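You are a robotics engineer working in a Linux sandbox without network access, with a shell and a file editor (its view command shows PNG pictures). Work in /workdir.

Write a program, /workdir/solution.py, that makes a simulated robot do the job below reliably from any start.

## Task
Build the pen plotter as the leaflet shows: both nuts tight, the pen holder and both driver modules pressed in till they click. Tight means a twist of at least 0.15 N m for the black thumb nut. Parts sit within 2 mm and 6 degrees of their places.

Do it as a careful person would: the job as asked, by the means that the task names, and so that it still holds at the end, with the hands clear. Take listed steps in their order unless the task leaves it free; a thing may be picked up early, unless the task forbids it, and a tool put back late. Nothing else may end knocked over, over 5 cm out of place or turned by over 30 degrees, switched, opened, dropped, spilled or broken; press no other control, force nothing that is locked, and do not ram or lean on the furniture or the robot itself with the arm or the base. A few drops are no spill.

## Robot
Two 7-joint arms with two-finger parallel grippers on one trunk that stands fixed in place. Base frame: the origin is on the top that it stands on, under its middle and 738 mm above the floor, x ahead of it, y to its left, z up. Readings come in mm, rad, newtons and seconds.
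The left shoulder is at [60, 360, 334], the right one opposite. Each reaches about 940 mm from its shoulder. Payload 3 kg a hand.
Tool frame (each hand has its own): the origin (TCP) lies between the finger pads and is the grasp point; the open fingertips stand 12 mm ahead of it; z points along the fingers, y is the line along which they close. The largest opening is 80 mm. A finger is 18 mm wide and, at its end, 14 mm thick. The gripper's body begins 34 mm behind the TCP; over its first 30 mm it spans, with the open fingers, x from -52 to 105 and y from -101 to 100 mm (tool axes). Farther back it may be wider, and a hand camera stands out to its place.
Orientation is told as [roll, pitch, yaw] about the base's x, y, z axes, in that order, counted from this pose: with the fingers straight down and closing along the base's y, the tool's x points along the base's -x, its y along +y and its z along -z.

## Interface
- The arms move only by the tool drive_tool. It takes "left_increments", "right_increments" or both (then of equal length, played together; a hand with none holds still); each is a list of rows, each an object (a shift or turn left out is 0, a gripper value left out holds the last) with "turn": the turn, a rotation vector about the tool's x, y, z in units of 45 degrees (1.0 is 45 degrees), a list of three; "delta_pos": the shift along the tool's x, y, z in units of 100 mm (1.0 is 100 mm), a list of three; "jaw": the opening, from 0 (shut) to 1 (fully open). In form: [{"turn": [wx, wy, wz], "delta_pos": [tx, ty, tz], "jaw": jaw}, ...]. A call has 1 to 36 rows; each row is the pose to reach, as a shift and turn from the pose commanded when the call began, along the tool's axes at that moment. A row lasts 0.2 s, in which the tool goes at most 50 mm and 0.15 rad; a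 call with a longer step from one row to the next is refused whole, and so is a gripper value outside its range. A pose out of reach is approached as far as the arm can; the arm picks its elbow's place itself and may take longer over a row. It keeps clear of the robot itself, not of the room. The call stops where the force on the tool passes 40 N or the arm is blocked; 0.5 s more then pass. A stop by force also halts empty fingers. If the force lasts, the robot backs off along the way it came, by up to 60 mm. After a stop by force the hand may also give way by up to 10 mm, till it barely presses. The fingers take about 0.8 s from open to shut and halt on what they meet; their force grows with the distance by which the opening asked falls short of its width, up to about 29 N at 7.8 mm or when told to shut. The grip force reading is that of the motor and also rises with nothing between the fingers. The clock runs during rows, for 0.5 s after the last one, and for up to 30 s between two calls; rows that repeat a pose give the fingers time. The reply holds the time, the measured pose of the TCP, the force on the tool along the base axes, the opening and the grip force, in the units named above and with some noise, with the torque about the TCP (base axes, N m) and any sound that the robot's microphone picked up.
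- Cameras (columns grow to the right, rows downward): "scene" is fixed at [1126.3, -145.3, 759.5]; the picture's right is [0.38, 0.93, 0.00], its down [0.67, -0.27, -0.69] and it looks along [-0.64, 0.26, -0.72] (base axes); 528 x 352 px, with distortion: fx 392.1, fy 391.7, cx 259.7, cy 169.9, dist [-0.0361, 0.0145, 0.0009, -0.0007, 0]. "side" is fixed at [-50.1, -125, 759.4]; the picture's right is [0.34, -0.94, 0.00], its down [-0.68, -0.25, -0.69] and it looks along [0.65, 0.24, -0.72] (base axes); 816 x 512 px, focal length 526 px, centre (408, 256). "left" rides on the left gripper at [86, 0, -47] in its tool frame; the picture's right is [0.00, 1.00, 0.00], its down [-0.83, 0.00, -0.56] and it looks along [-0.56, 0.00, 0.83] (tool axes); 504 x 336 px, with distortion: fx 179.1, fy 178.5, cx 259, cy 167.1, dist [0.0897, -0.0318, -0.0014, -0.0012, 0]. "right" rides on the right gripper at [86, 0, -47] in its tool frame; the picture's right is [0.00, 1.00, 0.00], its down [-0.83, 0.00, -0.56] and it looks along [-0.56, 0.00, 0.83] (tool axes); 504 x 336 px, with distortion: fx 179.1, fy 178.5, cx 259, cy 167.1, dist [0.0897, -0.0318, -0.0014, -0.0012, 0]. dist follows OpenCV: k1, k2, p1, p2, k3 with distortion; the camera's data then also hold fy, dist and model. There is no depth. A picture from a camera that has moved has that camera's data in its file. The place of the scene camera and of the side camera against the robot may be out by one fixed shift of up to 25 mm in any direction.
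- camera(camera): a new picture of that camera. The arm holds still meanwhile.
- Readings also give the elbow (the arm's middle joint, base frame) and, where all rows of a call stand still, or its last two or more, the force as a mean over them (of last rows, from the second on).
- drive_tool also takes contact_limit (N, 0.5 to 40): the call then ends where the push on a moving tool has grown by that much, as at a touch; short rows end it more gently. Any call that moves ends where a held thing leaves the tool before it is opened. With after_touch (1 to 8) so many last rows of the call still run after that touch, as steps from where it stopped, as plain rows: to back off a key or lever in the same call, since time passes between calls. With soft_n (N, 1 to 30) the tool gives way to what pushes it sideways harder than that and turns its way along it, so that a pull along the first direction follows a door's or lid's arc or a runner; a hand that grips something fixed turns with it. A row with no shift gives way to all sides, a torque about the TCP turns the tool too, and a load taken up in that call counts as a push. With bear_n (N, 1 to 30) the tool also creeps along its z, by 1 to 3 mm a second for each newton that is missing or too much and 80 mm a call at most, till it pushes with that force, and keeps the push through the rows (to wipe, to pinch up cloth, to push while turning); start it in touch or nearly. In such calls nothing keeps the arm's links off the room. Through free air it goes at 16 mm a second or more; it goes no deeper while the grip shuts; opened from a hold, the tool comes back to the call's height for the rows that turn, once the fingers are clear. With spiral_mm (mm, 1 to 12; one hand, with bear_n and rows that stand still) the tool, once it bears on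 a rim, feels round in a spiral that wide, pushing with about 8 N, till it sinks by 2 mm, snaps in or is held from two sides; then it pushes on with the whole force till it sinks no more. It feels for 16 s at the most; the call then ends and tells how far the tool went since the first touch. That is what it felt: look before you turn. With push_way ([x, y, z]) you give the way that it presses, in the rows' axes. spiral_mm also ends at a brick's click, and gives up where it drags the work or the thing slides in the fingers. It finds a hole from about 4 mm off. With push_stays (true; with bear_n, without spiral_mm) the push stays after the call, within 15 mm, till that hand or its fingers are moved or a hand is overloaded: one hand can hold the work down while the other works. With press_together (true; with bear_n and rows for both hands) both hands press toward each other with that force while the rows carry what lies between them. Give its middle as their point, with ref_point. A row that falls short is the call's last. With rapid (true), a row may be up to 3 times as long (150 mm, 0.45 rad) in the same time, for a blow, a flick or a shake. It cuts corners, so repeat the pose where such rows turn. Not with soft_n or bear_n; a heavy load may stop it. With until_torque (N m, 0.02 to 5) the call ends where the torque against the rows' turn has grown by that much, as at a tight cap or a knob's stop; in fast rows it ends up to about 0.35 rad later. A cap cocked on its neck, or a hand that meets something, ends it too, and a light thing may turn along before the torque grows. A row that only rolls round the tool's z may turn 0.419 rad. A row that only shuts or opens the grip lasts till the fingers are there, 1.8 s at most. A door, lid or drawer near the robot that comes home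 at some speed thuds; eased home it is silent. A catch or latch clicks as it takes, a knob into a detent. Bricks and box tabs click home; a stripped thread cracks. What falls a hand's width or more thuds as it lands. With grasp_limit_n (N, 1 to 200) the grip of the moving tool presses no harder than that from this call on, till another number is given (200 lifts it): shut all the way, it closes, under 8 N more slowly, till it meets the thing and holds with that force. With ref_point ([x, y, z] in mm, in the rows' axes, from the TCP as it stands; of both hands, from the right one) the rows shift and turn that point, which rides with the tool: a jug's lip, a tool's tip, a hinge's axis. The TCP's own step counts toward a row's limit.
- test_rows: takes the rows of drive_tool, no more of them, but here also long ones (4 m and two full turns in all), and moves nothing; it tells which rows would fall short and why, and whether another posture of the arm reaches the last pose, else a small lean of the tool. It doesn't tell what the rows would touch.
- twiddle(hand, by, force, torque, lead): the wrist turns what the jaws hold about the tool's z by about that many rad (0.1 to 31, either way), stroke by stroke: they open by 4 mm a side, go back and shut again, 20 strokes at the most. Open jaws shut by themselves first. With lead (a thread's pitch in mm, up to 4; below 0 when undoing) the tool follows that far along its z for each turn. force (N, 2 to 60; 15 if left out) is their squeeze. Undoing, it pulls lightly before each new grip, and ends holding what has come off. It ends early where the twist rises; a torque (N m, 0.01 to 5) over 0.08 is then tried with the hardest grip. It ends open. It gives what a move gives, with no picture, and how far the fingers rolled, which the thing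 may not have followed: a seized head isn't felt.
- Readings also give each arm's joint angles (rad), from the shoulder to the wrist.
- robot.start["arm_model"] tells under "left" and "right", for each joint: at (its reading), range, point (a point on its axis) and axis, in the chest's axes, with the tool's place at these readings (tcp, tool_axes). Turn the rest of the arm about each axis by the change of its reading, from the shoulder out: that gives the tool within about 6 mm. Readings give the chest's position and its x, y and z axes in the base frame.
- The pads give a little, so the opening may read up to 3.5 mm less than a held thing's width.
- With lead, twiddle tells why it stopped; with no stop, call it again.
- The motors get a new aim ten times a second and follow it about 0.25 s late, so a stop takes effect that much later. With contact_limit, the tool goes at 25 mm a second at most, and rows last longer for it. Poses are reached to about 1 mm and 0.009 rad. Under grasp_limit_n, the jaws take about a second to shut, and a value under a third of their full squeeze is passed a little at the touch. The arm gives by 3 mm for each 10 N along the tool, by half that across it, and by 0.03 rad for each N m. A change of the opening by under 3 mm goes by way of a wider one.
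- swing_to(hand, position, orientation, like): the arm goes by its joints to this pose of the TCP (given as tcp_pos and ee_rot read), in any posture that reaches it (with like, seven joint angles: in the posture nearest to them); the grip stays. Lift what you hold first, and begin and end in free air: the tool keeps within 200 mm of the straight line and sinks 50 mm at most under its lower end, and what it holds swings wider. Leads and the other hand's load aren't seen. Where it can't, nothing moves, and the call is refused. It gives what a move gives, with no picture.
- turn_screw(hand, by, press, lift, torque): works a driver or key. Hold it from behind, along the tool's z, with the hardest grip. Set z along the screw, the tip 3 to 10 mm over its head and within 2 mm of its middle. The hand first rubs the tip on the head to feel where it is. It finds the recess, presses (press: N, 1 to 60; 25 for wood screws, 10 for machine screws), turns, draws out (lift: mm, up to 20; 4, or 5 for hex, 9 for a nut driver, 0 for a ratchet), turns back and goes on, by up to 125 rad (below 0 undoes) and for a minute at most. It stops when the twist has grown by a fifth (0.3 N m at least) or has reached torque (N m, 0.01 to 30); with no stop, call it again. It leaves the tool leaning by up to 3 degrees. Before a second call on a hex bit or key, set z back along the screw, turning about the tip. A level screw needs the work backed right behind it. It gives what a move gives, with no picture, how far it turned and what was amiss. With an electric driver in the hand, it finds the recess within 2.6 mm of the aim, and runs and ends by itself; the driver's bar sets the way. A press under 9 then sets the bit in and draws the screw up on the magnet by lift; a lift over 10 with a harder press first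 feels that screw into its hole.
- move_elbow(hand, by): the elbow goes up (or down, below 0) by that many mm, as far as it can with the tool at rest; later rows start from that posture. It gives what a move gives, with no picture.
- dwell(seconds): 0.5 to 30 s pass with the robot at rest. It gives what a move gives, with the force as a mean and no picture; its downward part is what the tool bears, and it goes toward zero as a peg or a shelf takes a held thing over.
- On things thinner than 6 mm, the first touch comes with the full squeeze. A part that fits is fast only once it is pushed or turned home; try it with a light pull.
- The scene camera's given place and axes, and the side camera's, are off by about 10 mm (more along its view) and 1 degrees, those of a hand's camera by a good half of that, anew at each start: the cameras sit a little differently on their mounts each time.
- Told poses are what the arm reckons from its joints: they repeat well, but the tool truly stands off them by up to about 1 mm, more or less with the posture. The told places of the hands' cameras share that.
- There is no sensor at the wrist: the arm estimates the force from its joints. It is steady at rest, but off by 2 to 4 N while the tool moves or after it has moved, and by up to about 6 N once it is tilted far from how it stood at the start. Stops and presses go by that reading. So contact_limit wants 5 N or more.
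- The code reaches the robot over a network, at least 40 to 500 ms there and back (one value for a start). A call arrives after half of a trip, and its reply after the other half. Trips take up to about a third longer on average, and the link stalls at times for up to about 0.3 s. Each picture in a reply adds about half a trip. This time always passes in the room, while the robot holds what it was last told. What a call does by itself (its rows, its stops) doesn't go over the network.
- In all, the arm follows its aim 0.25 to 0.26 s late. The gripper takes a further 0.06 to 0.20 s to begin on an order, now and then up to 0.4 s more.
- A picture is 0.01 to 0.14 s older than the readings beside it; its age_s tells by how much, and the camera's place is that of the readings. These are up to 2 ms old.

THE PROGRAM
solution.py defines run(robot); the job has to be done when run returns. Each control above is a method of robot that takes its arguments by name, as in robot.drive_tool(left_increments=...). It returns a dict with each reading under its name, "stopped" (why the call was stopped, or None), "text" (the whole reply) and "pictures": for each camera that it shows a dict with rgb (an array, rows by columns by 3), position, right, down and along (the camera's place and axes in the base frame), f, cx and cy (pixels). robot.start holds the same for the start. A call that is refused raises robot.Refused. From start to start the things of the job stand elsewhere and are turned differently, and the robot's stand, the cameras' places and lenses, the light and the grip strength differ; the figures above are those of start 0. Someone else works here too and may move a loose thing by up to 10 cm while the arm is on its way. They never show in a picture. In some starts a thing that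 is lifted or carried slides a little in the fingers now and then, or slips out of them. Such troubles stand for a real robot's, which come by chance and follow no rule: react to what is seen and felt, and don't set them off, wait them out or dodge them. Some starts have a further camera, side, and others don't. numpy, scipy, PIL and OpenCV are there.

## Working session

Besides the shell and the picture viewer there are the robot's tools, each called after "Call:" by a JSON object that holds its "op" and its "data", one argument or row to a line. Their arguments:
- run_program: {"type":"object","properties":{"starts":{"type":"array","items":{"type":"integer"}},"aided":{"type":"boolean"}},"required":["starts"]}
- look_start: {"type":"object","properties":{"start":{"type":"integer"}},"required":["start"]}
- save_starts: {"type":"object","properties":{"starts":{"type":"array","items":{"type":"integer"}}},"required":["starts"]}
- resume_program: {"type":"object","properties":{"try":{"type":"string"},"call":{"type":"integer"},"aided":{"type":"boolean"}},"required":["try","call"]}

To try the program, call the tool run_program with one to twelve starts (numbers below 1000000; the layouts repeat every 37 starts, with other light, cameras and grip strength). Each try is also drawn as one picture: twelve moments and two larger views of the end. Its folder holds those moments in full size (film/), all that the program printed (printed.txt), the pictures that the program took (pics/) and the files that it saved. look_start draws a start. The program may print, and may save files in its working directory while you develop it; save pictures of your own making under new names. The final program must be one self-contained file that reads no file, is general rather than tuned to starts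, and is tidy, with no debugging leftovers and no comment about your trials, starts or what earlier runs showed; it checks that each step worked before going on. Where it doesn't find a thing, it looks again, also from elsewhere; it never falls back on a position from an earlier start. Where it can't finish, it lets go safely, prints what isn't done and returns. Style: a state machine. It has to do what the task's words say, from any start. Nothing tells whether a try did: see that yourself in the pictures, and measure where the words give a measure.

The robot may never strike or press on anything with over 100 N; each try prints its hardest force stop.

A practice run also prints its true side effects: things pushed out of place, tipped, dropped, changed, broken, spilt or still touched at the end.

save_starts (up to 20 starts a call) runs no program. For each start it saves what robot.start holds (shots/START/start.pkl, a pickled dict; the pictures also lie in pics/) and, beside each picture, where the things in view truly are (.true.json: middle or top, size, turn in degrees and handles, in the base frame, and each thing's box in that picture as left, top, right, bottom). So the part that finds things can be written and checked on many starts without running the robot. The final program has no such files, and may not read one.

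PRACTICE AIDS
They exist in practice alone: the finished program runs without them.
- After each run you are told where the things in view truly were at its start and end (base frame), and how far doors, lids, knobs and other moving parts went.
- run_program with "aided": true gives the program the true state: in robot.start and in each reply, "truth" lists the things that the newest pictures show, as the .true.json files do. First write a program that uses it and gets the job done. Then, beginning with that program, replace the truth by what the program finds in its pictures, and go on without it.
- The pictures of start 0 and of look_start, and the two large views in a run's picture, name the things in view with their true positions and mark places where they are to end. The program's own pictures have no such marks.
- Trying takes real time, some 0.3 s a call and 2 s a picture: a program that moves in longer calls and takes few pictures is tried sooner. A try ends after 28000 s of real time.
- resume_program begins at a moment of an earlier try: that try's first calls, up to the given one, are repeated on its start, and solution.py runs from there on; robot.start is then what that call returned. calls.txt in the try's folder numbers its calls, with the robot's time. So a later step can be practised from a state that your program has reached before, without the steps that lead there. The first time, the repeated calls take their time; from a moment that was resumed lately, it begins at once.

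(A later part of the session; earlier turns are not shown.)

```bash
cd /workdir; cat src/h_grips.py src/i_ways.py src/j_plan.py
```

```text
# ----------------------------------------------------------------------------
# Grips: from above for a part that stands, and from any side for one that has fallen
# ----------------------------------------------------------------------------

PLAY = 10
ARM_RADIUS = 60
PLUMB_PITCHES = (0, 7, -7, 13, -13, 19, -19, 26, -26, 34, 42)
FREE_PITCHES = (-35, -25, -15, 0, 15, 30, 45, 55)
PAD = np.array(list(itertools.product(np.arange(-8, 8.1, 2), [0], np.arange(-4, 10.1, 2))))
FINGER = np.array(list(itertools.product(np.arange(-12, 12.1, 2), [0], np.arange(-34, 14.1, 2))))
TILTS = np.array([(pitch, roll) for roll in range(-40, 41, 10) for pitch in range(-90, 106, 5)])
ATTITUDES = np.array([pose(roll=roll) @ hand_pose(0, 0, 0, 0, pitch) for pitch, roll in TILTS])
LONGEST_FALL = 14


@dataclass
class Grip:
    """The tool's pose in a part's frame. A plumb grip is approached from straight above, others along the fingers."""
    tool: np.ndarray
    width: float
    cost: float = 0
    plumb: bool = False

    @property
    def opening(self):
        return min(FULL_OPEN, self.width + PLAY)

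    def away(self, tool):
        return Z if self.plumb else -tool[:3, 2]


@cache
def plumb_grips(kind):
    """The grips on a part that stands, the handiest first."""
    grips = []
    for pinch, pitch in itertools.product(kind.pinches, PLUMB_PITCHES):
        heading, angle = 90 * (pinch.across == 'x'), np.radians(pitch)
        headings = (heading, heading - 180) if kind.symmetry == 360 else (heading,)
        for (rank, shift), floor, heading in itertools.product(enumerate(pinch.shifts), pinch.floors, headings):
            height = floor + 12 * np.cos(angle) + 9.5 * abs(np.sin(angle))
            x, y = pinch.centre + shift * (Y if pinch.across == 'x' else X)[:2]
            tool = hand_pose(x, y, pinch.height, heading, pitch) @ pose(z=(pinch.height - height) / np.cos(angle))
            cost = pinch.cost + 1.5 * rank + 2.5 * (floor - pinch.floors[0]) + abs(pitch) * (0.4 if pitch > 0 else 0.6)
            grips.append(Grip(tool, pinch.width, cost, True))
    return sorted(grips, key=lambda grip: grip.cost)


def hand_depths(opening, downs):
    """How far the fingers, and the rest of hand and wrist, need room along directions in the tool frame."""
    boxes = hand_shape(opening).boxes
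    depths = (boxes[:, :, None] * downs).max(1).sum(-1)
    return depths[:4].max(0) + 1.3, np.maximum(depths[4:].max(0) + 4, downs @ WRIST + ARM_RADIUS + 15)


def closing_ways(kind, T):
    """The directions, not far from level, along which fingers may close on a part in the pose T."""
    axes = T[:3, :3].T
    if kind.symmetry == ROUND:
        level = np.degrees(np.arctan2(T[2, 1], T[2, 0]))
        axes = [axes[2]] + [(T @ pose(yaw=level + turn))[:3, 1] for turn in range(0, 180, 30)]
    return [sign * axis for axis in axes for sign in (1, -1) if abs(axis[2]) < 0.45]


class Flanks:
    """The two sides of a part that fingers meet when they close along the y of the frame F (in the part's)."""

    def __init__(self, kind, F):
        corners = apply(inv(F), kind.corners)[:, ::2]
        self.low, self.high = corners.min(0), corners.max(0)
        xs, zs = np.meshgrid(*map(np.arange, self.low - 1.5, self.high + 2), indexing='ij')
        cells = apply(F, np.c_[xs.ravel(), 0 * xs.ravel(), zs.ravel()])
        self.heights = np.array([1e5 * (1 - kind.shape.depths(eye, cells - eye).min(0)).reshape(xs.shape)
                                 for eye in apply(F, (1e5 * Y, -1e5 * Y))]).clip(-1e3)

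    def at(self, points):
        cells = np.clip(points[..., ::2] - self.low + 2, 0, np.array(self.heights.shape[1:]) - 1).astype(int)
        return self.heights[:, cells[..., 0], cells[..., 1]]


def free_grips(kind, T):
    """Grips that suit a part as it lies, the firmest first."""
    grips, palm = [], hand_shape(0)
    palm.boxes = palm.boxes[4:]
    foot = apply(T, kind.corners)[:, 2].min()
    for closing in closing_ways(kind, T):
        down = unit(closing * closing[2] - Z)
        F = inv(T) @ frame(np.c_[np.cross(closing, down), closing, down], apply(T, kind.balance))
        flanks = Flanks(kind, F)
        xs = np.r_[0, np.linspace(flanks.low[0] - 4, flanks.high[0] + 4, 15)]
        places = np.array(list(itertools.product(xs, [0], np.arange(flanks.low[1] - 11, flanks.high[1] - 11, 1)[:40])))
        stretches = np.minimum(4, 5 * (places[:, 0] - xs[1]) // (xs[-1] - xs[1]))
        for pitch in FREE_PITCHES:
            turn = pose(pitch=pitch)
            tops = flanks.at(places[:, None] + apply(turn, FINGER)).max(2)
            touching = (flanks.at(places[:, None] + apply(turn, PAD)) > tops[..., None] - 0.5).all(0)
            widths, counts = tops.sum(0), np.maximum(touching.sum(1), 1)
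            contacts = touching @ PAD / counts[:, None]
            costs = 90 / counts + 0.5 * norm(contacts - 3 * Z, axis=1) + 0.04 * abs(pitch)
            costs += 0.05 * norm(places + apply(turn, contacts), axis=1)
            tcps = places + np.outer((tops[0] - tops[1]) / 2, Y)
            heights = apply(T @ F, tcps)[:, 2]
            valid = (counts >= 5) & (2 < widths) & (widths < FULL_OPEN - 8)
            fingers, body = hand_depths(widths[valid].max(initial=0) + PLAY, -(T @ F @ turn)[2:3, :3])
            valid &= (heights - fingers > foot) & (heights - body > MAT_TOP)
            for stretch in range(5):
                lowest = -np.inf
                for k in sorted(np.flatnonzero(valid & (stretches == stretch)), key=lambda k: costs[k])[:12]:
                    tool = F @ pose(*tcps[k]) @ turn
                    if heights[k] > lowest and palm.distances(apply(inv(tool), kind.cloud)).min() > 4:
                        grips.append(Grip(tool, widths[k], costs[k]))
                        lowest = heights[k] + 2.5 if lowest < 0 else np.inf
    return sorted(grips, key=lambda grip: grip.cost)


def landings(kind, grip):
    """Poses over the origin in which to let go of a part, with their costs; the best leave it upright, gently."""
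    gravity = -ATTITUDES[:, 2, :3]
    downs = gravity @ grip.tool[:3, :3].T
    rests = kind.settle(downs)
    balanced, settled = (((kind.corners - kind.balance) @ ways.T).max(0) for ways in (downs, rests))
    falls = np.maximum(*hand_depths(grip.opening, gravity)) - balanced - downs @ (kind.balance - grip.tool[:3, 3])
    falls = falls.clip(0)
    upright = rests @ kind.settle(-Z[None])[0]
    leans = np.degrees(np.arccos(np.clip(np.abs(upright) if kind is SPACER else upright, -1, 1)))
    leans = ndimage.maximum_filter1d(leans.reshape(len(set(TILTS[:, 1])), -1), 3).ravel()
    costs = 25 * (leans > 10) + 0.3 * leans + 0.8 * (balanced - settled) + 2.5 * falls + np.abs(TILTS) @ (0.04, 0.1)
    for k in np.argsort(costs):
        if falls[k] < LONGEST_FALL:
            T = frame((ATTITUDES[k] @ inv(grip.tool))[:3, :3], Z * (MAT_TOP + falls[k] + balanced[k]))
            yield costs[k], T @ pose(*-kind.balance)


# ----------------------------------------------------------------------------
# Ways: poses and paths that keep hand, arm and load clear of everything on the bench
# ----------------------------------------------------------------------------

HUB = (480, 70)
MARGIN = 16
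HOVER = 100


def hand_clearance(tool, hand, cloud):
    """How far the hand stands off the bench top and the points of the cloud."""
    points = apply(inv(tool), cloud[norm(cloud - apply(tool, (20, 0, -70)), axis=1) < 175])
    lowest = tool[2, 3] + (hand.boxes * tool[2, :3]).min(1).sum(1).min()
    return min(lowest - MAT_TOP, hand.distances(points).min() if len(points) else np.inf)


def arm_clearance(arm, joints, cloud):
    """How far the wrist and the forearm stand off the bench top and the points of the cloud."""
    tool, points, _ = arm.kinematics(joints)
    corners = [apply(tool, (0, 0, -175)), apply(tool, (0, 0, -240)), points[5], points[3]]
    least = min(corner[2] for corner in corners)
    cloud = cloud[cloud[:, 2] > least - ARM_RADIUS - 30]
    for a, b in zip(corners, corners[1:]):
        share = np.clip((cloud - a) @ (b - a) / ((b - a) @ (b - a)), 0, 1)
        least = min(least, norm(cloud - a - np.outer(share, b - a), axis=1).min(initial=np.inf))
    return least - ARM_RADIUS


def stance_cost(arm, tool, grip, cloud):
    """What speaks against bringing the open hand to this pose for a grip."""
    if norm(apply(tool, WRIST) - arm.shoulder) > 810:
        return np.inf
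    hand, away = hand_shape(grip.opening), grip.away(tool)
    hand.boxes[0, 1, 1], hand.boxes[2, 0, 1] = -grip.width / 2, grip.width / 2
    if hand_clearance(tool, hand, cloud) < 0.7:
        return np.inf
    room = min(hand_clearance(shifted(tool, away * lift), hand, cloud) for lift in range(6, HOVER, 16))
    joints = arm.posture(tool) if room > 2.5 else None
    if joints is None or arm.posture(shifted(tool, away * HOVER), joints) is None:
        return np.inf
    arm_room = arm_clearance(arm, joints, cloud)
    if arm_room < 4:
        return np.inf
    to_limits = min(*(joints - arm.limits[:, 0]), *(arm.limits[:, 1] - joints), joints[5] - LEAST_BEND)
    cramped = 2.5 * max(0, 7 - room) + 1.5 * max(0, 15 - arm_room) + 20 * max(0, 0.3 - to_limits)
    return cramped + 0.02 * abs(heading_of(tool) + 20)


def reachable(arm, poses, cloud, joints=None):
    """Whether the arm can pass through the poses without a leap, clear of the cloud."""
    for k, T in enumerate(poses):
        before, joints = joints, arm.posture(T, joints)
        if joints is None or arm_clearance(arm, joints, cloud) < 2 or k and np.abs(joints - before).max() > 0.8:
            return False
    return True


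class Relief:
    """For each place on the bench, the height from which on nothing is within a margin."""
    CELL = 4

    def __init__(self, cloud, margin, floor=0):
        heights = np.zeros((400, 400))
        np.maximum.at(heights, self.cells(cloud), cloud[:, 2])
        self.heights = np.maximum(floor, ndimage.maximum_filter(heights, 2 * margin // self.CELL + 1) + margin)

    def cells(self, points):
        return tuple(np.moveaxis(np.clip(points[..., :2] / self.CELL + (50, 200), 0, 399).astype(int), -1, 0))

    def room(self, height):
        """For each place, its distance from the nearest one that is higher than `height`."""
        return ndimage.distance_transform_edt(self.heights <= height, self.CELL)

    def rise(self, points):
        """By how much the points must go up to be clear."""
        return (self.heights[self.cells(points)] - points[:, 2]).max()


def way(arm, goal, cloud, floor, load=None):
    """Corners of a way straight up, across and straight down to the goal. A load (points in the tool frame) goes
    no higher than it must to pass above `floor` and clear of the cloud."""
    relief, start = Relief(cloud, MARGIN, floor), arm.aim
    body = hand_shape(FULL_OPEN).cloud(14) if load is None else np.vstack([hand_shape(arm.gap).cloud(14), load])
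    hub = (HUB[0], HUB[1] * np.sign(arm.shoulder[1]), min(start[2, 3], goal[2, 3]))
    levelled = [hand_pose(*T[:3, 3], heading_of(T)) for T in (start, goal)]
    detours = ([], [outward(arm, start, goal)], levelled, [frame(T[:3, :3], hub) for T in (start, goal)],
               [levelled[0], *(frame(T[:3, :3], hub) for T in levelled), levelled[1]])
    slopes = -16 * (np.abs(np.arange(-30, 31)) - 3).clip(0)
    for extra, detour in itertools.product((0, 60, 140), detours):
        poses = [start] + arm.lines([start, *detour, goal], 8)
        rises = np.array([relief.rise(apply(T, body)) + extra for T in poses])
        rises[[0, -1]] = rises[[0, -1]].clip(0)
        heights = np.array([T[2, 3] for T in poses]) + (rises.clip(0) if load is None else rises)
        heights = ndimage.grey_dilation(heights, structure=slopes, mode='nearest')
        corners = [raised(T, height - T[2, 3]) for T, height in zip(poses, heights)]
        corners = corners[:-1:3] + corners[-1:] + [goal]
        if reachable(arm, corners[min(2, len(corners) - 1):], cloud, arm.joints):
            return corners
    raise Trouble(f'the {arm.side} hand finds no clear way')


def thinned(poses, step):
    """As few of the poses as keep them within a step of each other, and within 3 mm of all that are left out."""
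    kept, skipped = poses[:1], []
    for T in poses[1:]:
        chord = T[:3, 3] - kept[-1][:3, 3]
        astray = any(norm(np.cross((S - kept[-1])[:3, 3], chord)) > 3 * norm(chord) for S in skipped)
        if skipped and (astray or norm(chord) > step or apart(kept[-1], T)[1] > 7):
            kept, skipped = kept + skipped[-1:], []
        skipped.append(T)
    return kept + skipped[-1:]


def outward(arm, start, goal):
    """A pose between two others, at a comfortable distance from the shoulder."""
    poses = arm.line(start, goal, 30)
    middle = poses[len(poses) // 2]
    offset = (middle[:3, 3] - arm.shoulder) * (1, 1, 0)
    return shifted(middle, offset * (480 / norm(offset) - 1))


def lookouts(arm, bench, point, distance, count=3):
    """Tool poses from which the hand's camera sees a point from well different sides, in the order of their turn."""
    cloud, hand, options = bench.cloud(), hand_shape(FULL_OPEN), []
    for heading, pitch, more in itertools.product(range(0, 360, 30), (0, 15, 30, -15), (0, 30, 60)):
        tool = hand_pose(*point, heading, pitch) @ pose(z=-distance - more)
        eye = (tool @ CAMERA)[:3, 3]
        hidden = any(thing.kind.shape.hides(apply(inv(thing.T), eye), apply(inv(thing.T), [point]), 0)[0]
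                     for thing in bench.known())
        options.append((0.1 * more + 0.1 * abs(pitch) + 10 * hidden, unit(eye - point), tool))
    chosen = []
    while options and len(chosen) < count:
        options.sort(key=lambda option: option[0] - 20 * min([norm(option[1] - side) for side, _ in chosen] + [0.8]))
        _, side, tool = options.pop(0)
        if tool[0, 3] > 200 and hand_clearance(tool, hand, cloud) > 20 and reachable(arm, [tool], cloud):
            if arm.posture(tool)[3] < 2.65 and reachable(arm, [raised(tool, 50)], cloud):
                chosen.append((side, tool))
    tools = sorted((tool for _, tool in chosen), key=arm.heading)
    return tools[::-1] if tools and arm.heading(arm.aim) > np.mean([arm.heading(T) for T in tools]) else tools


# ----------------------------------------------------------------------------
# Planning: which part is moved next, where to, and by which grip
# ----------------------------------------------------------------------------

AWKWARD = 35


@dataclass
class Plan:
    """A move of a part. At both ends a symmetric part counts as turned about its own axis."""
    part: Thing
    step: Step
    arm: Arm
    grip: Grip
    cost: float
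    source_turn: float = 0
    target_turn: float = 0


class Mover:
    """Plans the moves of one part, as if the `absent` things weren't there. Grips that failed before cost more."""

    def __init__(self, bench, part, setbacks, *absent):
        self.bench, self.part, self.kind = bench, part, part.kind
        self.setbacks = [plan for plan in setbacks if plan.part is part]
        self.cloud = bench.cloud(part, *absent)
        self.pickups = {}

    @cached_property
    def free_grips(self):
        return free_grips(self.kind, self.part.T)

    @cached_property
    def room(self):
        relief = Relief(self.cloud, 0)
        return relief, relief.room(0), relief.room(40)

    def handicap(self, arm, grip):
        earlier = [apart(plan.grip.tool, grip.tool) for plan in self.setbacks
                   if plan.arm is arm and plan.grip.plumb == grip.plumb]
        return grip.cost + 25 * (arm.side == 'right') + sum(5 + 20 * (mm < 4 and angle < 5) for mm, angle in earlier)

    def stance(self, arm, T, grip, turns):
        """The least cost of holding the part in the pose T by a grip, and the turn that gives it."""
        return min((stance_cost(arm, T @ pose(yaw=turn) @ grip.tool, grip, self.cloud), turn) for turn in turns)

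    def pickup(self, arm, grip):
        key = arm.side, id(grip)
        if key not in self.pickups:
            self.pickups[key] = self.stance(arm, self.part.T, grip, self.kind.turns(self.part.T) if grip.plumb else [0])
        return self.pickups[key]

    def direct(self, step, arms, source=None):
        """The best plan straight to a step's seat from where the part lies, or from `source`; None if there is none."""
        seat, best = self.bench.seat(step), None
        if source is not None or self.kind.stands(self.part.T):
            grips = plumb_grips(self.kind)
        else:
            grips = [grip for grip in self.free_grips if lean_of(grip.tool @ DOWN) < 75] if self.kind is PEN else []
        for arm, grip in itertools.product(arms, grips):
            lean = lean_of(grip.tool @ DOWN)
            cost, bound = self.handicap(arm, grip) + 0.2 * max(0, lean - 45), best.cost if best else np.inf
            if cost >= bound or step.fastening == 'screw' and lean > 1:
                continue
            pickup = (self.pickup(arm, grip) if source is None
                      else self.stance(arm, source, grip, self.kind.turns(source)))
            if cost + pickup[0] < bound:
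                delivery = self.stance(arm, seat, grip, self.kind.turns(seat))
                if cost + pickup[0] + delivery[0] < bound:
                    best = Plan(self.part, step, arm, grip, cost + pickup[0] + delivery[0], pickup[1], delivery[1])
        return best

    def spots(self, T, count):
        """Costs and poses for the part on bare mat, as shifts of T, those with most room to topple in first."""
        relief, from_any, from_tall = self.room
        outline = np.vstack([apply(N, self.kind.cloud) for N in (T, self.kind.toppled(T))])[:, :2]
        centre = apply(T, self.kind.middle)[:2]
        places = grid_of((280, 760, -120, 330), 0, 20).reshape(-1, 3)[:, :2]
        room = from_any[relief.cells(places[:, None] + np.unique(np.round((outline - centre) / 8), axis=0) * 8)].min(1)
        from_tall = from_tall[relief.cells(places)]
        on_mat = -outside(self.bench.mat, places[:, None] + farthest_apart(outline, 8) - centre).max(1)
        costs = (0.25 * (130 - from_tall).clip(0) + 0.5 * (45 - room).clip(0) + 0.2 * (50 - on_mat).clip(0) +
                 0.02 * norm(places - self.part.middle[:2], axis=1) + 0.2 * (norm(places - HUB, axis=1) - 200).clip(0))
        chosen = []
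        for k in np.argsort(costs):
            if len(chosen) < count and min(room[k] - 6, on_mat[k]) > 12:
                chosen += [k] * all(norm(places[k] - places[j]) > 50 for j in chosen)
        return [(costs[k], shifted(T, (*(places[k] - centre), 0))) for k in chosen]

    def stopover(self, arms, yaw, suits):
        """A plan that takes a standing part to a spot on the mat that `suits`, or None."""
        for _, spot in self.spots(pose(z=MAT_TOP, yaw=yaw), 8):
            plan = self.direct(Step('stopover', self.kind, None, spot, 0), arms)
            if plan and suits(spot):
                return plan
        return None

    def landing(self, arm, grip, start, bound=np.inf):
        """The best plan, of a cost under `bound`, to lay the part on the mat from a grip at the tool pose `start`."""
        options = []
        for cost, T in itertools.islice(landings(self.kind, grip), 0, 6, 5):
            for heading in range(0, 360, 30) if cost < bound else ():
                options += [(cost + 0.4 * more, spot) for more, spot in self.spots(pose(yaw=heading) @ T, 3)]
        best = None
        for cost, spot in sorted(options, key=lambda option: option[0]):
            tool = spot @ grip.tool
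            cost += 0.02 * abs(arm.heading(tool) - arm.heading(start))
            cost += stance_cost(arm, tool, grip, self.cloud) if cost < bound else 0
            if cost < bound and reachable(arm, arm.line(raised(start, 100), raised(tool, 100), 30), self.cloud):
                best, bound = Plan(self.part, Step('landing', self.kind, None, spot, 0), arm, grip, cost), cost
        return best

    def righting(self, arms):
        """The best plan to take the part as it lies to the mat, as nearly upright as one move can; or None."""
        options = [(self.handicap(arm, grip), next(landings(self.kind, grip), [np.inf])[0], arm, grip)
                   for grip in self.free_grips for arm in arms]
        best, bound, tried = None, np.inf, 0
        for cost, least, arm, grip in sorted(options, key=lambda option: option[0] + option[1]):
            if cost + least + 10 >= bound or tried == (5 if best else 15):
                break
            cost += self.pickup(arm, grip)[0]
            if cost + least + 10 < bound:
                tried += 1
                plan = self.landing(arm, grip, self.part.T @ grip.tool, bound - cost)
                if plan:
                    best, bound = plan, cost + plan.cost
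        return best


def next_move(bench, left, right, step, setbacks):
    """The plan for a step's part: to its seat if that is handy, else to the mat, else a neighbour's out of the way."""
    arms, pen = [left, right], bench.of_kind(PEN)[0]
    loose = [thing for thing in bench.known(*bench.plotter()) if thing.kind.pinches]
    strays = [thing for thing in loose if BASE.shape.distances(
        apply(inv(bench.base.T), apply(thing.T, thing.kind.cloud)) * (1, 1, 0)).min() < 3]
    parts = [thing for thing in loose if thing.kind is step.kind]
    if step.kind is MODULE and pen.T is not None:
        parts.sort(key=lambda part: norm(part.middle - pen.middle))
    parts = ([part for part in parts if bench.has_entered(step, part.T)] or
             [part for part in parts if part in strays or not part.kind.stands(part.T)] or parts)
    for stray in strays:
        plan = None if stray in parts else Mover(bench, stray, setbacks).righting(arms)
        if plan:
            return plan
    movers = [Mover(bench, part, setbacks) for part in parts]
    direct = [plan for plan in (mover.direct(step, [left]) for mover in movers) if plan]
    if step.kind is not MODULE:
        direct.sort(key=lambda plan: plan.cost)
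    if direct and (direct[0].cost < AWKWARD or bench.has_entered(step, direct[0].part.T)):
        return direct[0]
    for mover in movers:
        plan = detour(mover, step, arms)
        if plan:
            return plan
    for part in parts:
        plan = clearing(bench, part, loose, step, arms, setbacks)
        if plan:
            return plan
    return direct[0] if direct else next(filter(None, (mover.righting(arms) for mover in movers)), None)


def detour(mover, step, arms):
    """A plan that brings a part to a place on the mat from which it can go to its seat."""
    part, later = mover.part, Mover(mover.bench, mover.part, [])
    if not part.kind.stands(part.T):
        return mover.righting(arms)
    if part.kind.rest is not ON_MAT:
        return None
    return mover.stopover(arms, yaw_of(mover.bench.seat(step)),
                          lambda spot: norm((spot - part.T)[:3, 3]) > 15 and later.direct(step, arms[:1], spot))


def clearing(bench, part, loose, step, arms, setbacks):
    """A plan that takes a loose neighbour out of the way of the fingers."""
    near = [thing for thing in loose if thing is not part and thing.kind.rest is ON_MAT
            and norm(thing.middle - part.middle) < 120 + thing.kind.size / 2]
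    near.sort(key=lambda thing: norm(thing.middle - part.middle))
    for absent in [[thing] for thing in near] + list(itertools.combinations(near, 2)):
        mover = Mover(bench, part, setbacks, *absent)
        if part.kind.stands(part.T):
            plan = mover.direct(step, arms[:1])
            helps = plan and plan.cost < AWKWARD
        else:
            helps = any(mover.pickup(arms[0], grip)[0] < np.inf for grip in mover.free_grips)
        for thing in absent if helps else ():
            mover = Mover(bench, thing, setbacks)
            plan = (mover.stopover(arms, yaw_of(thing.T), lambda spot: norm(spot[:3, 3] - part.middle) > 130)
                    if thing.kind.stands(thing.T) else mover.righting(arms))
            if plan:
                return plan
    return None
```

```bash
cd /workdir; for r in 020_start18 020_start5 020_start8; do echo "=== $r"; grep -n "gripped\|  load\|SLID\|^plan" runs/$r/log.txt | sed -e 's/  */ /g; s/\[ /[/g; s/ w [0-9]* .*//; s/ middle.*//' | awk -F: '{print $2}' | tr '\n' ';' | sed -e 's/;plan/\nplan/g; s/load \[[^]]*\]/load/g' | cut -c1-230; echo; done
```

```text
=== 020_start18
plan 11 left sled sled; gripped 0.82 [0.03 0.42 -1.26 0.16 -0.07 -0.13]; load [0.09 0.08 -0.14 0.16 -0.1 0.09]; load [0.01 0.03 -0.01 0.04 -0.06 -0. ]
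plan 13 left motor sled motor; gripped 0.85 [2.12 0.35 -1.77 0.01 -2.4 -0.41]; load [0.07 0.06 -0.01 -0.04 0.05 0.03]; load [0.12 -0.02 -0.05 -0.05 0.13 0.02]
plan 4 left bed paper bed
plan 6 left bed paper bed; gripped 0.95 [0.22 0.49 -0.87 -0.26 0.11 -0.16]; load [0.02 0.01 -0.02 -0.03 -0.08 -0.04]; load [0.01 -0. -0.01 -0.02 -0.03 -0.01]
plan 9 left controller controller; gripped 0.91 [-0.31 0.55 -0.72 -0.05 -0.06 -0.01]; load [0.01 0.02 0.01 0.05 0.01 -0.04]; load [-0.02 0.04 0.02 0.02 0.04 -0.01]
plan 6 left module right module; gripped 0.95 [0.44 0.52 -0.39 0.02 1.51 0.51]; load [-0.01 -0.05 -0.09 0.04 -2.09 -0.01]; SLID; load [0.01 0.01 0.06 0.01 0.52 0.01]
plan 1 left module left module; gripped 0.88 [-0.92 0.09 0.05 0. 2.91 -0.01]; load [0.02 0.1 0.15 -0.06 0.19 0.03]; load [0.01 0.01 0.14 0. 1.74 0.01]; SLID
plan 13 left spacer left spacer; gripped 0.83 [1.44 0.47 -0.55 0.3 0.02 0.67]; load [-0.15 0.06 0.18 -0.01 -0.55 0. ]; load [-0.24 0.07 0.44 -0.06 -0.46 0. ]
plan 16 left spacer right spacer; gripped 0.89 [1.31 0.35 -1.28 0.17 0.12 0.59]; load [-0.29 0.06 0.76 0.01 -0.33 0. ]; load [-0.1 0.09 0.2 -0.01 -0.42 0. ]
plan 1 left gantry gantry; gripped 0.92 [0.1 0.54 -0.27 0.02 0.04 -0.07]; load [0. -0. 0.03 0.06 -0.14 0.02]; load [0. -0.01 0.03 0.07 -0.14 0.02]
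plan 8 left nut stopover; gripped 0.79 [0.8 0.43 -0.98 -0.09 1.41 0.05]; load [0.07 0.02 0. -0.04 0.06 0. ]
plan 2 left nut left nut; gripped 0.66 [-0.07 0.36 -0.11 -0.06 -0.17 -0. ]; load [0.02 0.11 -0.24 0.03 2.19 -0. ]; SLID; load [0.06 0. -0.07 0. -0.14 -0. ]
plan 26 left nut stopover; gripped 0.70 [-0.99 0.42 0.32 -0.03 6.29 0.11]; load [-0.2 0.03 0.5 0.03 2.99 -0. ]; SLID
plan 5 left nut right nut; gripped 0.74 [-0.49 0.43 -0.25 0.02 -0.28 -0.02]; load [0.01 0.11 -0.3 0.03 2.19 -0. ]; SLID; load [0.03 0.05 -0.04 0.03 0.21 -0. ]
plan 18 left motor gantry motor; gripped 0.85 [1.81 0.47 -1.72 -0.09 1.86 -0.03]; load [-0.03 -0.07 -0.11 0.02 -0.86 -0.19]; load [0.21 -0.02 -0.16 -0. 0.14 -0.11]
plan 15 left holder pen holder; gripped 0.96 [-0.18 0.47 -0.04 -0.16 1.13 0.15]; load [-0.06 0.01 0.36 0. -1.01 0.01]; load [-0.07 0.02 0.48 0.01 -1.12 -0.01]
plan 0 left pen pen; gripped 0.92 [0.12 0.15 -0.04 0.13 -0.27 0.01]; load [0.01 0.03 -0.05 -0.1 0.79 0. ]; load [0.02 0.06 -0.04 -0.04 0.58 0. ];

=== 020_start5
plan 25 left sled sled; gripped 0.88 [0.03 0.45 -0.56 -0.01 -0.36 -0.06]; load [0.13 0.01 -0.17 0.14 -0.05 0.11]; load [0.04 0.02 -0.02 -0.02 0.17 0.05]
plan 25 left motor sled motor; gripped 0.75 [1.06 0.39 -1.15 0.24 2.04 -0.53]; load [0.05 0.08 -0.15 0.03 0.66 0.02]; load [0.08 0.09 -0.15 0.07 0.99 0.01]
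plan 8 left bed paper bed; gripped 0.92 [0.7 0.55 -0.63 0.04 0.01 -0.09]; load [-0.05 0.03 0.06 0.07 -0.08 -0.03]; load [-0.01 0.04 0.08 0.07 0. -0.02]
plan 10 left controller controller; gripped 0.88 [0.68 0.61 -1.15 -0.02 0.13 0.13]; load [0.01 -0.01 0.03 0. 0.07 -0.02]; load [0. 0.01 -0.01 -0.01 0.03 -0.03]
plan 6 left module right module; gripped 0.92 [0.35 0.6 -1.06 0.1 0.54 -0.5 ]; load [-0.02 -0.01 0.01 0.05 -2.61 -0. ]; SLID; load [-0.01 0.02 0.32 0.01 -0.49 0.01]
plan 1 left module left module; gripped 0.81 [-0.33 0.13 -0.44 -0.01 0.66 0.02]; load [-0.02 0.09 -0.01 -0.04 0.04 0.03]; load [-0.17 0.21 5.15 -0.11 5.75 0.04]; SLID
plan 5 left spacer left spacer; gripped 0.77 [-1.3 0.55 -0.12 0.26 1.61 0.17]; load [0.03 0.06 8.25 -0.07 1.64 -0. ]; SLID; load [-0.05 -0.04 4.63 -0.08 -2.2 0.01]; SLID
plan 18 left spacer right spacer; gripped 0.91 [0.79 0.56 0.11 0.06 0.33 0.53]; load [-0.28 0.07 0.41 0.01 0.08 0.01]; load [-0.24 0.1 0.37 -0.08 0.29 0.01]
plan 3 left gantry gantry; gripped 0.85 [-0.15 0.55 -0.7 0.12 0.02 0. ]; load [0.01 -0. 0.03 0.01 -0.03 0.02]; load [0.03 -0.02 0.02 0.04 -0.04 0.02]
plan 2 left nut left nut; gripped 0.64 [0.42 0.45 -1.11 -0.06 1.77 0. ]; load [0.03 0.07 0.02 0.02 0.33 0. ]; load [0.04 0.04 -0. 0.01 0.41 0. ]
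plan 9 left nut stopover; gripped 0.82 [0.83 0.5 -1.37 -0.08 0.92 0.01]; load [0.06 0.09 0. -0.02 -0.1 0. ]
plan 0 left nut right nut; gripped 0.65 [0.52 0.39 -0.77 -0.04 1.99 -0. ]; load [0.05 0.05 0.01 0.01 -0.04 0. ]; load [0.06 0.07 0.03 0.03 0.24 0. ];

=== 020_start8
plan 10 left sled sled
plan 12 left sled sled; gripped 0.87 [-0.34 0.45 -0.86 0.01 -0.28 -0.12]; load [0.01 -0.02 0.02 -0. -0.06 -0.03]; load [0.01 -0. -0. 0.02 -0.09 -0.03]
plan 13 left motor sled motor; gripped 0.86 [2.14 0.46 -2.11 -0.01 -2.36 -0.33]; load [0.11 0.08 -0.07 -0.01 -0.11 -0.01]; load [0.09 0.17 -0.06 -0.04 -0.22 0.02]
plan 6 left bed paper bed; gripped 0.94 [-0.44 0.47 -1.24 -0.52 -0.11 0.01]; load [0.01 -0.01 -0.01 -0. -0.02 0.01]; load [0.02 -0.01 0.02 0.03 0.08 0.04]
plan 9 left controller controller; gripped 0.95 [0.16 0.49 -0.84 -0.22 -0.02 -0.05]; load [-0.1 0.06 0.51 0.06 1.14 -0.29]; load [0.03 0.01 0.85 0.13 2.41 -0.09]; SLID
plan 7 left module right module; gripped 0.89 [0.02 0.52 -0.8 -0.09 1.97 0.25]; load [0.02 0.02 -0.14 0.02 -2.15 -0.02]; SLID; load [0.02 0.01 0.04 0.02 0.26 -0.01]
plan 1 left module left module; gripped 0.75 [-0.39 -0.04 -0.8 0.06 -0.21 -0.18]; load [0.01 -0.04 -0.04 0.05 0.34 -0.02]; load [0.02 0.06 0.07 -0.01 -0.85 0.01]
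plan 9 left spacer left spacer; gripped 0.84 [0.1 0.46 -0.4 -0.22 -0.21 -0.23]; load [0.05 0.06 -0.16 -0.1 -0.23 -0. ]; load [0.04 0.05 -0.1 -0.11 -0.16 -0. ]
plan 13 left spacer right spacer; gripped 0.84 [0.59 0.52 -0.66 0.26 -0.09 0.63]; load [0.02 0.14 11.09 -0.34 -0.46 -0. ]; SLID; load [-0.09 -0. 0.31 -0.11 -0.03 0. ]
plan 1 left gantry gantry; gripped 0.93 [-0.34 0.58 -0.58 0.09 -0. 0.04]; load [-0.08 -0.03 4.51 -0.04 -0.15 0.27]; SLID; load [0.04 -0.01 -0.01 -0.02 0. 0.01]
plan 1 left nut left nut; gripped 0.62 [-0.48 0.41 -0.7 -0.01 1.55 -0. ]; load [0.03 0.07 0.04 0.03 -0.58 -0. ]; load [0.02 0.07 0.11 0.02 -0.46 -0. ]
plan 5 left nut stopover; gripped 0.83 [0.25 0.42 -2.16 -0.01 1.61 -0.04]; load [0.07 0.05 0.02 0.02 0.04 -0. ]
plan 0 left nut right nut; gripped 0.60 [-0.37 0.4 -0.71 -0.04 1.02 0. ]; load [0.03 0.07 -0.03 0.01 0.28 -0. ]; load [0.03 0.04 0.02 0.01 0.02 -0. ]
plan 20 left motor gantry motor; gripped 0.72 [1.09 0.47 -0.75 0.05 -1.22 -0.43]; load [0.13 0.06 -0.33 0.01 0.09 0. ];
```

```bash
cd /workdir; tail -3 runs/020_start18/log.txt; ls runs/020_start18; ls runs/020_start18/pics | wc -l; grep -c "camera left" runs/020_start18/log.txt; tail -3 runs/020_start18/calls.txt | cut -c1-200; nproc; free -g | head -2; python3 - <<'E'
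import os,glob
fs=sorted(glob.glob('/workdir/runs/020_start18/ck/*.pkl'),key=os.path.getmtime)
from collections import Counter
c=Counter();n=Counter()
for a,b in zip(fs,fs[1:]):
    k=os.path.basename(a)[4:-4]; c[k]+=os.path.getmtime(b)-os.path.getmtime(a); n[k]+=1
for k in c: print(k,n[k],round(c[k]))
E
grep -l "left the" runs/*/log.txt runs/*/printed.txt 2>/dev/null | head -30
```

```text
  #367 t=1152 left=18 [479.9  70.1 300.1] [ 0.  -0.3  0.1] F [ 0.  -0.5  0.1] gap 79.8
  elbow -8 [ 0.27 -0.08  0.33  2.25  0.03  0.97  0.58]
real time 1488
calls.txt
ck
film
film.png
fit026.jpg
fit029.jpg
fit031.jpg
fit036.jpg
fit044.jpg
fit047.jpg
fit049.jpg
fit054.jpg
fit073.jpg
fit076.jpg
fit078.jpg
fit083.jpg
fit091.jpg
fit095.jpg
fit097.jpg
fit102.jpg
fit110.jpg
fit114.jpg
fit116.jpg
fit123.jpg
fit131.jpg
fit134.jpg
fit136.jpg
fit143.jpg
fit151.jpg
fit154.jpg
fit156.jpg
fit162.jpg
fit170.jpg
fit173.jpg
fit175.jpg
fit181.jpg
fit189.jpg
fit192.jpg
fit194.jpg
fit200.jpg
fit208.jpg
fit224.jpg
fit227.jpg
fit229.jpg
fit234.jpg
fit237.jpg
fit240.jpg
fit243.jpg
fit251.jpg
fit266.jpg
fit269.jpg
fit271.jpg
fit276.jpg
fit279.jpg
fit282.jpg
fit285.jpg
fit288.jpg
fit291.jpg
fit294.jpg
fit304.jpg
fit308.jpg
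fit310.jpg
fit316.jpg
fit326.jpg
fit329.jpg
fit331.jpg
fit338.jpg
fit347.jpg
fit350.jpg
fit352.jpg
fit359.jpg
fit365.jpg
log.txt
pics
printed.txt
solution.py
tape.pkl
240
116
365 1138.6 s camera
366 1148.0 s drive_tool
367 1152.3 s drive_tool
2
               total        used        free      shared  buff/cache   available
Mem:               3           0           3           0           0           3
survey 1 58
choose 20 29
approach 17 161
grasp 16 53
lift 16 26
carry 16 89
align 16 83
insert 16 110
release 16 59
search 1 13
click 3 12
screw 2 769
inspect 1 16
runs/016_start10/log.txt
runs/016_start8/log.txt
runs/017_start10/log.txt
runs/017_start5/log.txt
runs/017_start8/log.txt
runs/019_start5/log.txt
runs/019_start5/printed.txt
```

```bash
cd /workdir; cat src/f_find.py src/f_hunt.py
```

```text
# ----------------------------------------------------------------------------
# Finding: the pictures' colours are laid on level planes and compared with each shape from above
# ----------------------------------------------------------------------------

BENCH = (100, 980, -150, 520)
TALLEST = 110
MAT_MIDDLE = (200, 850, -50, 280)
OFF_MAT = 60
GLARE = (0.08, 0, 0.4)


def tones_of(rgb):
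    logs = np.log(cv2.GaussianBlur(rgb, (0, 0), 0.6) + 12)
    red, green, blue = np.moveaxis(logs, -1, 0)
    return np.dstack([red - blue, green - (red + blue) / 2, logs.mean(2)])


def grid_of(area, height, cell):
    xs, ys = np.meshgrid(np.arange(area[0], area[1], cell), np.arange(area[2], area[3], cell))
    return np.dstack([xs, ys, np.full(xs.shape, float(height))])


def mat_hue(views):
    """Warmth and greenness of the mat: the commonest ones in the middle of the bench."""
    hues = []
    for view in views:
        uv, inside = view.project(grid_of(MAT_MIDDLE, MAT_TOP, 5))
        hues.append(view.sample(tones_of(view.rgb), uv)[inside, :2])
    hues = np.vstack(hues)
    counts = cKDTree(hues).query_ball_point(hues[::50], 0.012, return_length=True)
    return np.median(hues[norm(hues - hues[::50][counts.argmax()], axis=1) < 0.025], 0)


def resemblance(tones, colour, leeway=0):
    """1 where the tones are those of a colour, -1 where they aren't."""
    low, high = np.array(TONES[colour]).T
    inside = (np.minimum(tones - low, high - tones) + leeway) / TONE_SOFTNESS + 1
    return (2 * np.clip(inside, 0, 1).min(-1) - 1).astype(np.float32)


def likeness(view, colour):
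    if colour not in view.likeness:
        view.likeness[colour] = resemblance(view.tones, colour)
    return view.likeness[colour]


def take_tones(view, hue):
    """Counts the view's tones from the mat's, and marks the pixels that the robot's own hand covers."""
    tones = tones_of(view.rgb)
    on_mat = norm(tones[..., :2] - hue, axis=2) < 0.02
    brightness = np.percentile(tones[on_mat, 2], 60) if on_mat.mean() > 0.02 else np.log(165)
    view.tones, view.likeness = (tones - (*hue, brightness)).astype(np.float32), {}
    view.tones[(view.rgb.max(2) > 252) & (view.rgb.min(2) > 225)] = GLARE
    rays = view.rays(2)
    free = np.ones(len(rays), bool)
    for shape, links in view.blockers:
        N = inv(chained(links)[0]) @ view.camera
        free &= np.isinf(shape.depths(N[:3, 3], rays @ N[:3, :3].T, 2).min(0))
    view.free = cv2.resize(free.reshape((view.height + 1) // 2, -1).astype(np.float32), (view.width, view.height))


class Layers:
    """How much each cell of a level plane looks like a colour, as a mean over some views."""

    def __init__(self, views, area, cell):
        self.views, self.area, self.cell = views, area, cell
        self.looks, self.maps = {}, {}

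    def map(self, colour, height):
        if height not in self.looks:
            points, self.looks[height] = grid_of(self.area, height, self.cell), []
            for view in self.views:
                uv, inside = view.project(points)
                nearness = (300 / np.maximum(norm(points - view.camera[:3, 3], axis=2), 150)) ** 3
                self.looks[height].append((uv.astype(np.float32), inside * view.sample(view.free, uv) * nearness))
        if (colour, height) not in self.maps:
            looks = list(zip(self.views, self.looks[height]))
            total = sum(weight * view.sample(likeness(view, colour), uv) for view, (uv, weight) in looks)
            self.maps[colour, height] = (total / (sum(weight for _, (_, weight) in looks) + 0.01)).astype(np.float32)
        return self.maps[colour, height]


def template(shape, rest):
    """A shape that lies in the pose `rest`, from above: groups of (colour, height, weight, points), rim included."""
    outline = apply(rest, shape.cloud(10))
    reach = np.abs(outline[:, :2]).max() + 14
    step = max(1.0, reach / 60)
    points = grid_of((-reach, reach, -reach, reach), 0, step)
    eye, N = np.array([0, 0, 1e5]), inv(rest)
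    colours, depth = shape.paint(apply(N, eye), (points.reshape(-1, 3) - eye) @ N[:3, :3].T)
    colours = colours.reshape(points.shape[:2])
    heights = np.where(colours < 0, 0, 1e5 * (1 - depth.reshape(colours.shape)))
    distance, nearest = ndimage.distance_transform_edt(colours < 0, step, return_indices=True)
    rim = (distance > 5) & (distance < 9 + step)
    layer = max(4.0, reach / 25)
    heights = np.round(np.where(rim, heights[tuple(nearest)] - 5, heights) / layer) * layer
    groups = []
    for cells, palette, share in ((colours >= 0, colours, 0.6), (rim, colours[tuple(nearest)], -0.4)):
        cells = cells & (heights < TALLEST)
        found = [(COLOURS[int(c)], h, points[cells & (palette == c) & (heights == h), :2])
                 for c, h in np.unique(np.c_[palette[cells], heights[cells]], axis=0)]
        weights = np.array([len(group[2]) for group in found]) ** 0.6
        weights *= weights > 0.1 * weights.max()
        groups += [(c, h, share * w / weights.sum(), xy) for (c, h, xy), w in zip(found, weights) if w]
    for (start, axis, length, *_), colour in zip(shape.bars, shape.bar_colours):
        if length > 0.5 * np.ptp(outline, axis=0).max() and abs(rest[2, axis]) > 0.9:
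            cores = apply(rest, start + np.outer((0.3, 0.6, 0.9), length * np.eye(3)[axis]))
            groups += [(colour, round(core[2]), 0.1, core[None, :2]) for core in cores]
    total = sum(abs(group[2]) for group in groups)
    return [(colour, height, weight / total, xy) for colour, height, weight, xy in groups]


def candidates(layers, shape, rest, yaws, count):
    """The poses, of `rest` turned and shifted over the layers' area, that match the colours best."""
    groups = template(shape, rest)
    half = int(max(norm(xy, axis=1).max() for *_, xy in groups) / layers.cell) + 2
    peaks = []
    for yaw in yaws:
        score, turn = 0, pose(yaw=yaw)[:2, :2]
        for colour, height, weight, xy in groups:
            kernel = np.zeros((2 * half + 1,) * 2, np.float32)
            cells = np.round(xy @ turn.T / layers.cell).astype(int) + half
            np.add.at(kernel, (cells[:, 1], cells[:, 0]), weight / len(xy))
            score = score + cv2.filter2D(layers.map(colour, height), -1, kernel, borderType=cv2.BORDER_CONSTANT)
        rows, columns = np.nonzero((score == cv2.dilate(score, np.ones((9, 9)))) & (score > 0))
        peaks += [(score[r, c], layers.area[0] + c * layers.cell, layers.area[2] + r * layers.cell, yaw)
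                  for r, c in zip(rows, columns)]
    best = []
    for score, x, y, yaw in sorted(peaks, reverse=True):
        if all(np.hypot(x - u, y - v) > 14 or abs(wrap(yaw - turn)) > 50 for _, u, v, turn in best):
            best.append((score, x, y, yaw))
            if len(best) == count:
                break
    return [(score, pose(x, y, 0, yaw) @ rest) for score, x, y, yaw in best]


# ----------------------------------------------------------------------------
# Hunting: a part that has fallen may lie any way up, so many poses are bred against the pictures' colours
# ----------------------------------------------------------------------------

SILHOUETTE_POINTS = 70
TELLING = [COLOURS.index(colour) for colour in ('orange', 'brass', 'red')]
CLUE_LEEWAYS = {'white': (0, 0, 0.45), 'brass': (-0.1, -0.02, 0.2)}
BROOD = 24
GENERATIONS = ((400, 7.0), (250, 5.0), (160, 4.0), (110, 3.0), (80, 2.2), (50, 1.6), (30, 1.2), (20, 0.8), (14, 0.5))


def sphere(count):
    """Directions spread evenly over all sides."""
    height = 1 - (2 * np.arange(count) + 1) / count
    angle = np.pi * (3 - np.sqrt(5)) * np.arange(count)
    return np.c_[np.sqrt(1 - height ** 2)[:, None] * np.c_[np.cos(angle), np.sin(angle)], height]


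SIDES = sphere(160)


@cache
def silhouettes(kind):
    """For each side that a part may be seen from: points (from its middle) that fill its outline, colours, area."""
    random, points, colours, areas = np.random.default_rng(0), [], [], []
    for side in SIDES:
        axes = np.linalg.svd((kind.cloud - kind.middle) @ (np.eye(3) - np.outer(side, side)), False)[2][:2]
        flat = (kind.cloud - kind.middle) @ axes.T
        eye = kind.middle + 2000 * side
        rays = random.uniform(flat.min(0), flat.max(0), (12 * SILHOUETTE_POINTS, 2)) @ axes - 2000 * side
        colour, depth = kind.shape.paint(eye, rays)
        weights = (colour >= 0) * np.where(np.isin(colour, TELLING), 3, 1)
        hit = np.searchsorted(np.cumsum(weights), np.linspace(0.5, weights.sum() - 0.5, SILHOUETTE_POINTS))
        points.append(eye + rays[hit] * depth[hit, None] - kind.middle)
        colours.append(colour[hit])
        areas.append(np.ptp(flat, axis=0).prod() * weights.mean())
    return np.array(points, np.float32), np.array(colours), np.array(areas) / np.mean(areas)


class Clues:
    """For one view, where some colours show and the things that are known don't account for them."""

    def __init__(self, view, palette, known, mat):
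        self.view, self.eye, self.to_camera = view, view.camera[:3, 3], inv(view.camera)
        rays = view.rays(2) @ view.camera[:3, :3].T
        depth = np.where(rays[:, 2] < -0.05, -(self.eye[2] + 2) / rays[:, 2], 1e4)
        off_mat = outside(mat, self.eye[:2] + rays[:, :2] * depth[:, None])
        expected, ignored = np.full(len(rays), COLOURS.index('mat')), off_mat > OFF_MAT
        for thing in known:
            N, way = inv(thing.T), thing.middle - self.eye
            near = np.flatnonzero(norm(np.cross(rays, way), axis=1) < 0.9 * thing.kind.size * norm(rays, axis=1))
            colour, distance = thing.kind.shape.paint(apply(N, self.eye), rays[near] @ N[:3, :3].T)
            front = distance < depth[near]
            expected[near[front]], depth[near[front]] = colour[front], distance[front]
            ignored[near[front]] = thing.kind is LEAFLET
        self.depth = depth.reshape((view.height + 1) // 2, -1)
        brightness = np.clip(60 * view.tones[..., 2] + 180, 0, 255).astype(np.uint8)
        plain = cv2.absdiff(brightness, cv2.medianBlur(brightness, 75)) < 8
        explained = self.grown(ignored) | self.grown(off_mat > -15) & (resemblance(view.tones, 'table') > -1)
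        for index in np.unique(expected):
            name = COLOURS[index]
            alike = resemblance(view.tones, name, 0 if name == 'mat' else SHADE) > -0.5
            explained |= self.grown(expected == index) & alike & (plain if name == 'steel' else True)
        maps = [resemblance(view.tones, COLOURS[k], CLUE_LEEWAYS.get(COLOURS[k], (0, 0, 0.1))) for k in palette]
        self.maps = np.dstack([np.where(m > 0, m * ~explained, 0.6 * m) * view.free for m in maps])

    def grown(self, cells):
        cells = cv2.dilate(cells.reshape(self.depth.shape).astype(np.uint8), np.ones((3, 3)))
        return cv2.resize(cells, (self.view.width, self.view.height), interpolation=cv2.INTER_NEAREST) > 0

    def read(self, points, layers, blur):
        """The clues at points in the camera's frame; those out of sight or behind something give none."""
        maps = cv2.GaussianBlur(self.maps, (0, 0), blur).reshape(self.maps.shape)
        uv, inside = self.view.pixels(points)
        u, v = (np.where(inside, uv[..., k] + 0.5, 0).astype(int) for k in (0, 1))
        return maps[v, u, layers] * (inside & (points[..., 2] < self.depth[v // 2, u // 2] + 6))


class Hunt:
    """Scores and breeds poses of one part. Many poses at once are kept as rotations and places of its middle."""

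    def __init__(self, views, kind, known, mat, area, ruled_out=()):
        self.kind, self.mat, self.area, self.ruled_out = kind, mat, area, ruled_out
        self.points, colours, self.areas = silhouettes(kind)
        palette = np.unique(colours)
        self.layers = np.searchsorted(palette, colours)
        self.clues = [Clues(view, palette, known, mat) for view in views]
        self.known = known
        self.corners = farthest_apart(kind.corners, 20) - kind.middle

    def gaps(self, turns, middles):
        """How far each pose floats above the bench and the things on it; below 0 where it sinks into them."""
        corners = self.corners @ turns.transpose(0, 2, 1) + middles[:, None]
        gaps = corners[..., 2].min(1) - MAT_TOP * (outside(self.mat, middles[:, :2]) < 0)
        for thing in self.known:
            near = np.flatnonzero(norm(middles - thing.middle, axis=1) < 0.7 * (thing.kind.size + self.kind.size))
            distances = thing.kind.shape.distances(apply(inv(thing.T), corners[near].reshape(-1, 3)))
            gaps[near] = np.minimum(gaps[near], distances.reshape(-1, len(self.corners)).min(1))
        return gaps

    def likeness(self, turns, middles, blur):
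        """How well each pose suits the clues."""
        total = 0
        for clues in self.clues:
            side = (np.einsum('nij,ni->nj', turns, clues.eye - middles) @ SIDES.T).argmax(1)
            seen = self.points[side] @ (clues.to_camera[:3, :3] @ turns).transpose(0, 2, 1)
            seen += apply(clues.to_camera, middles)[:, None]
            pixel = norm(clues.eye - np.median(middles, 0)) / clues.view.focal[0]
            total += self.areas[side] * clues.read(seen, self.layers[side], max(0.5, blur / pixel)).mean(1)
        return total / len(self.clues)

    def scores(self, turns, middles, blur):
        afloat = np.maximum(0, np.abs(self.gaps(turns, middles)) - 1 - 2 * blur)
        return self.likeness(turns, middles, blur) - 0.05 * afloat - self.is_ruled_out(middles)

    def score(self, T, borne=False):
        """The score of one pose; `borne` says that something is known to hold the part there."""
        return (self.likeness if borne else self.scores)(T[None, :3, :3], apply(T, [self.kind.middle]), 0.3)[0]

    def is_ruled_out(self, points):
        places = np.reshape(self.ruled_out, (-1, 3))
        return (norm(points[:, None, :2] - places[:, :2], axis=2) < 10 + self.kind.size / 4).any(1)

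    def settled(self, T):
        """The pose into which the part would sink from T on a level support."""
        turn, middle = self.kind.toppled(T)[:3, :3], apply(T, self.kind.middle)
        for _ in range(3):
            middle[2] -= self.gaps(turn[None], middle[None])[0]
        return frame(turn, middle) @ pose(*-self.kind.middle)

    def distinct(self, turns, middles, order, count, spacing):
        """The first `count` poses of `order` that differ from each other."""
        marks = np.outer((-1, 1), Z) * self.kind.size / 2 if self.kind.symmetry == ROUND else self.corners[:4]
        places = marks @ turns[order].transpose(0, 2, 1) + middles[order, None]
        kept = []
        for k, place in enumerate(places):
            if len(kept) < count and (not kept or norm(places[kept] - place, axis=2).max(1).min() > spacing):
                kept.append(k)
        return order[kept]

    def seeds(self, count, random):
        """Poses turned at random, each with one of its points at a place that shows this point's colour."""
        cell = max(2.5, (self.area[1] - self.area[0]) / 170)
        cells = np.vstack([grid_of(self.area, z, cell).reshape(-1, 3) for z in np.arange(4, TALLEST + 20, cell)])
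        cells = cells[~self.is_ruled_out(cells)]
        anchors = random.integers(self.layers.size, size=count)
        layers, places = self.layers.ravel()[anchors], np.zeros((count, 3))
        for layer in np.unique(layers):
            support = np.mean([clues.read(apply(clues.to_camera, cells), layer, 1) for clues in self.clues], 0)
            support = np.maximum(support - cells[:, 2] / 1000, 1e-3) ** 5
            places[layers == layer] = random.choice(cells, (layers == layer).sum(), p=support / support.sum())
        turns = Rotation.random(count, random).as_matrix()
        return turns, places - np.einsum('nij,nj->ni', turns, self.points.reshape(-1, 3)[anchors])

    def breed(self):
        """Poses within the area that suit the clues, the best first."""
        random = np.random.default_rng(0)
        turns, middles = self.seeds(2 * GENERATIONS[0][0] * BROOD, random)
        scores = self.scores(turns, middles, 3)
        squares = (self.points ** 2).mean((0, 1))
        strides = np.r_[np.maximum(0.7, np.sqrt(squares) / 17), 0.9 / np.sqrt(squares.sum() - squares)]
        for count, reach in GENERATIONS:
            best = self.distinct(turns, middles, np.argsort(-scores)[:2 * count], count, 4 + self.kind.size / 12)
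            twists = random.normal(size=(len(best), BROOD, 6)) * random.uniform(0.1, 1, (len(best), BROOD, 1))
            twists *= (np.arange(BROOD) > 0)[:, None] * reach * strides
            middles = (middles[best, None] + twists[..., :3] @ turns[best].transpose(0, 2, 1)).reshape(-1, 3)
            turns = np.repeat(turns[best], BROOD, 0) @ Rotation.from_rotvec(twists[..., 3:].reshape(-1, 3)).as_matrix()
            scores = self.scores(turns, middles, 0.4 * reach)
            best = np.arange(len(best)) * BROOD + scores.reshape(-1, BROOD).argmax(1)
            scores, turns, middles = scores[best], turns[best], middles[best]
        return [frame(turns[k], middles[k]) @ pose(*-self.kind.middle) for k in np.argsort(-scores)]
```

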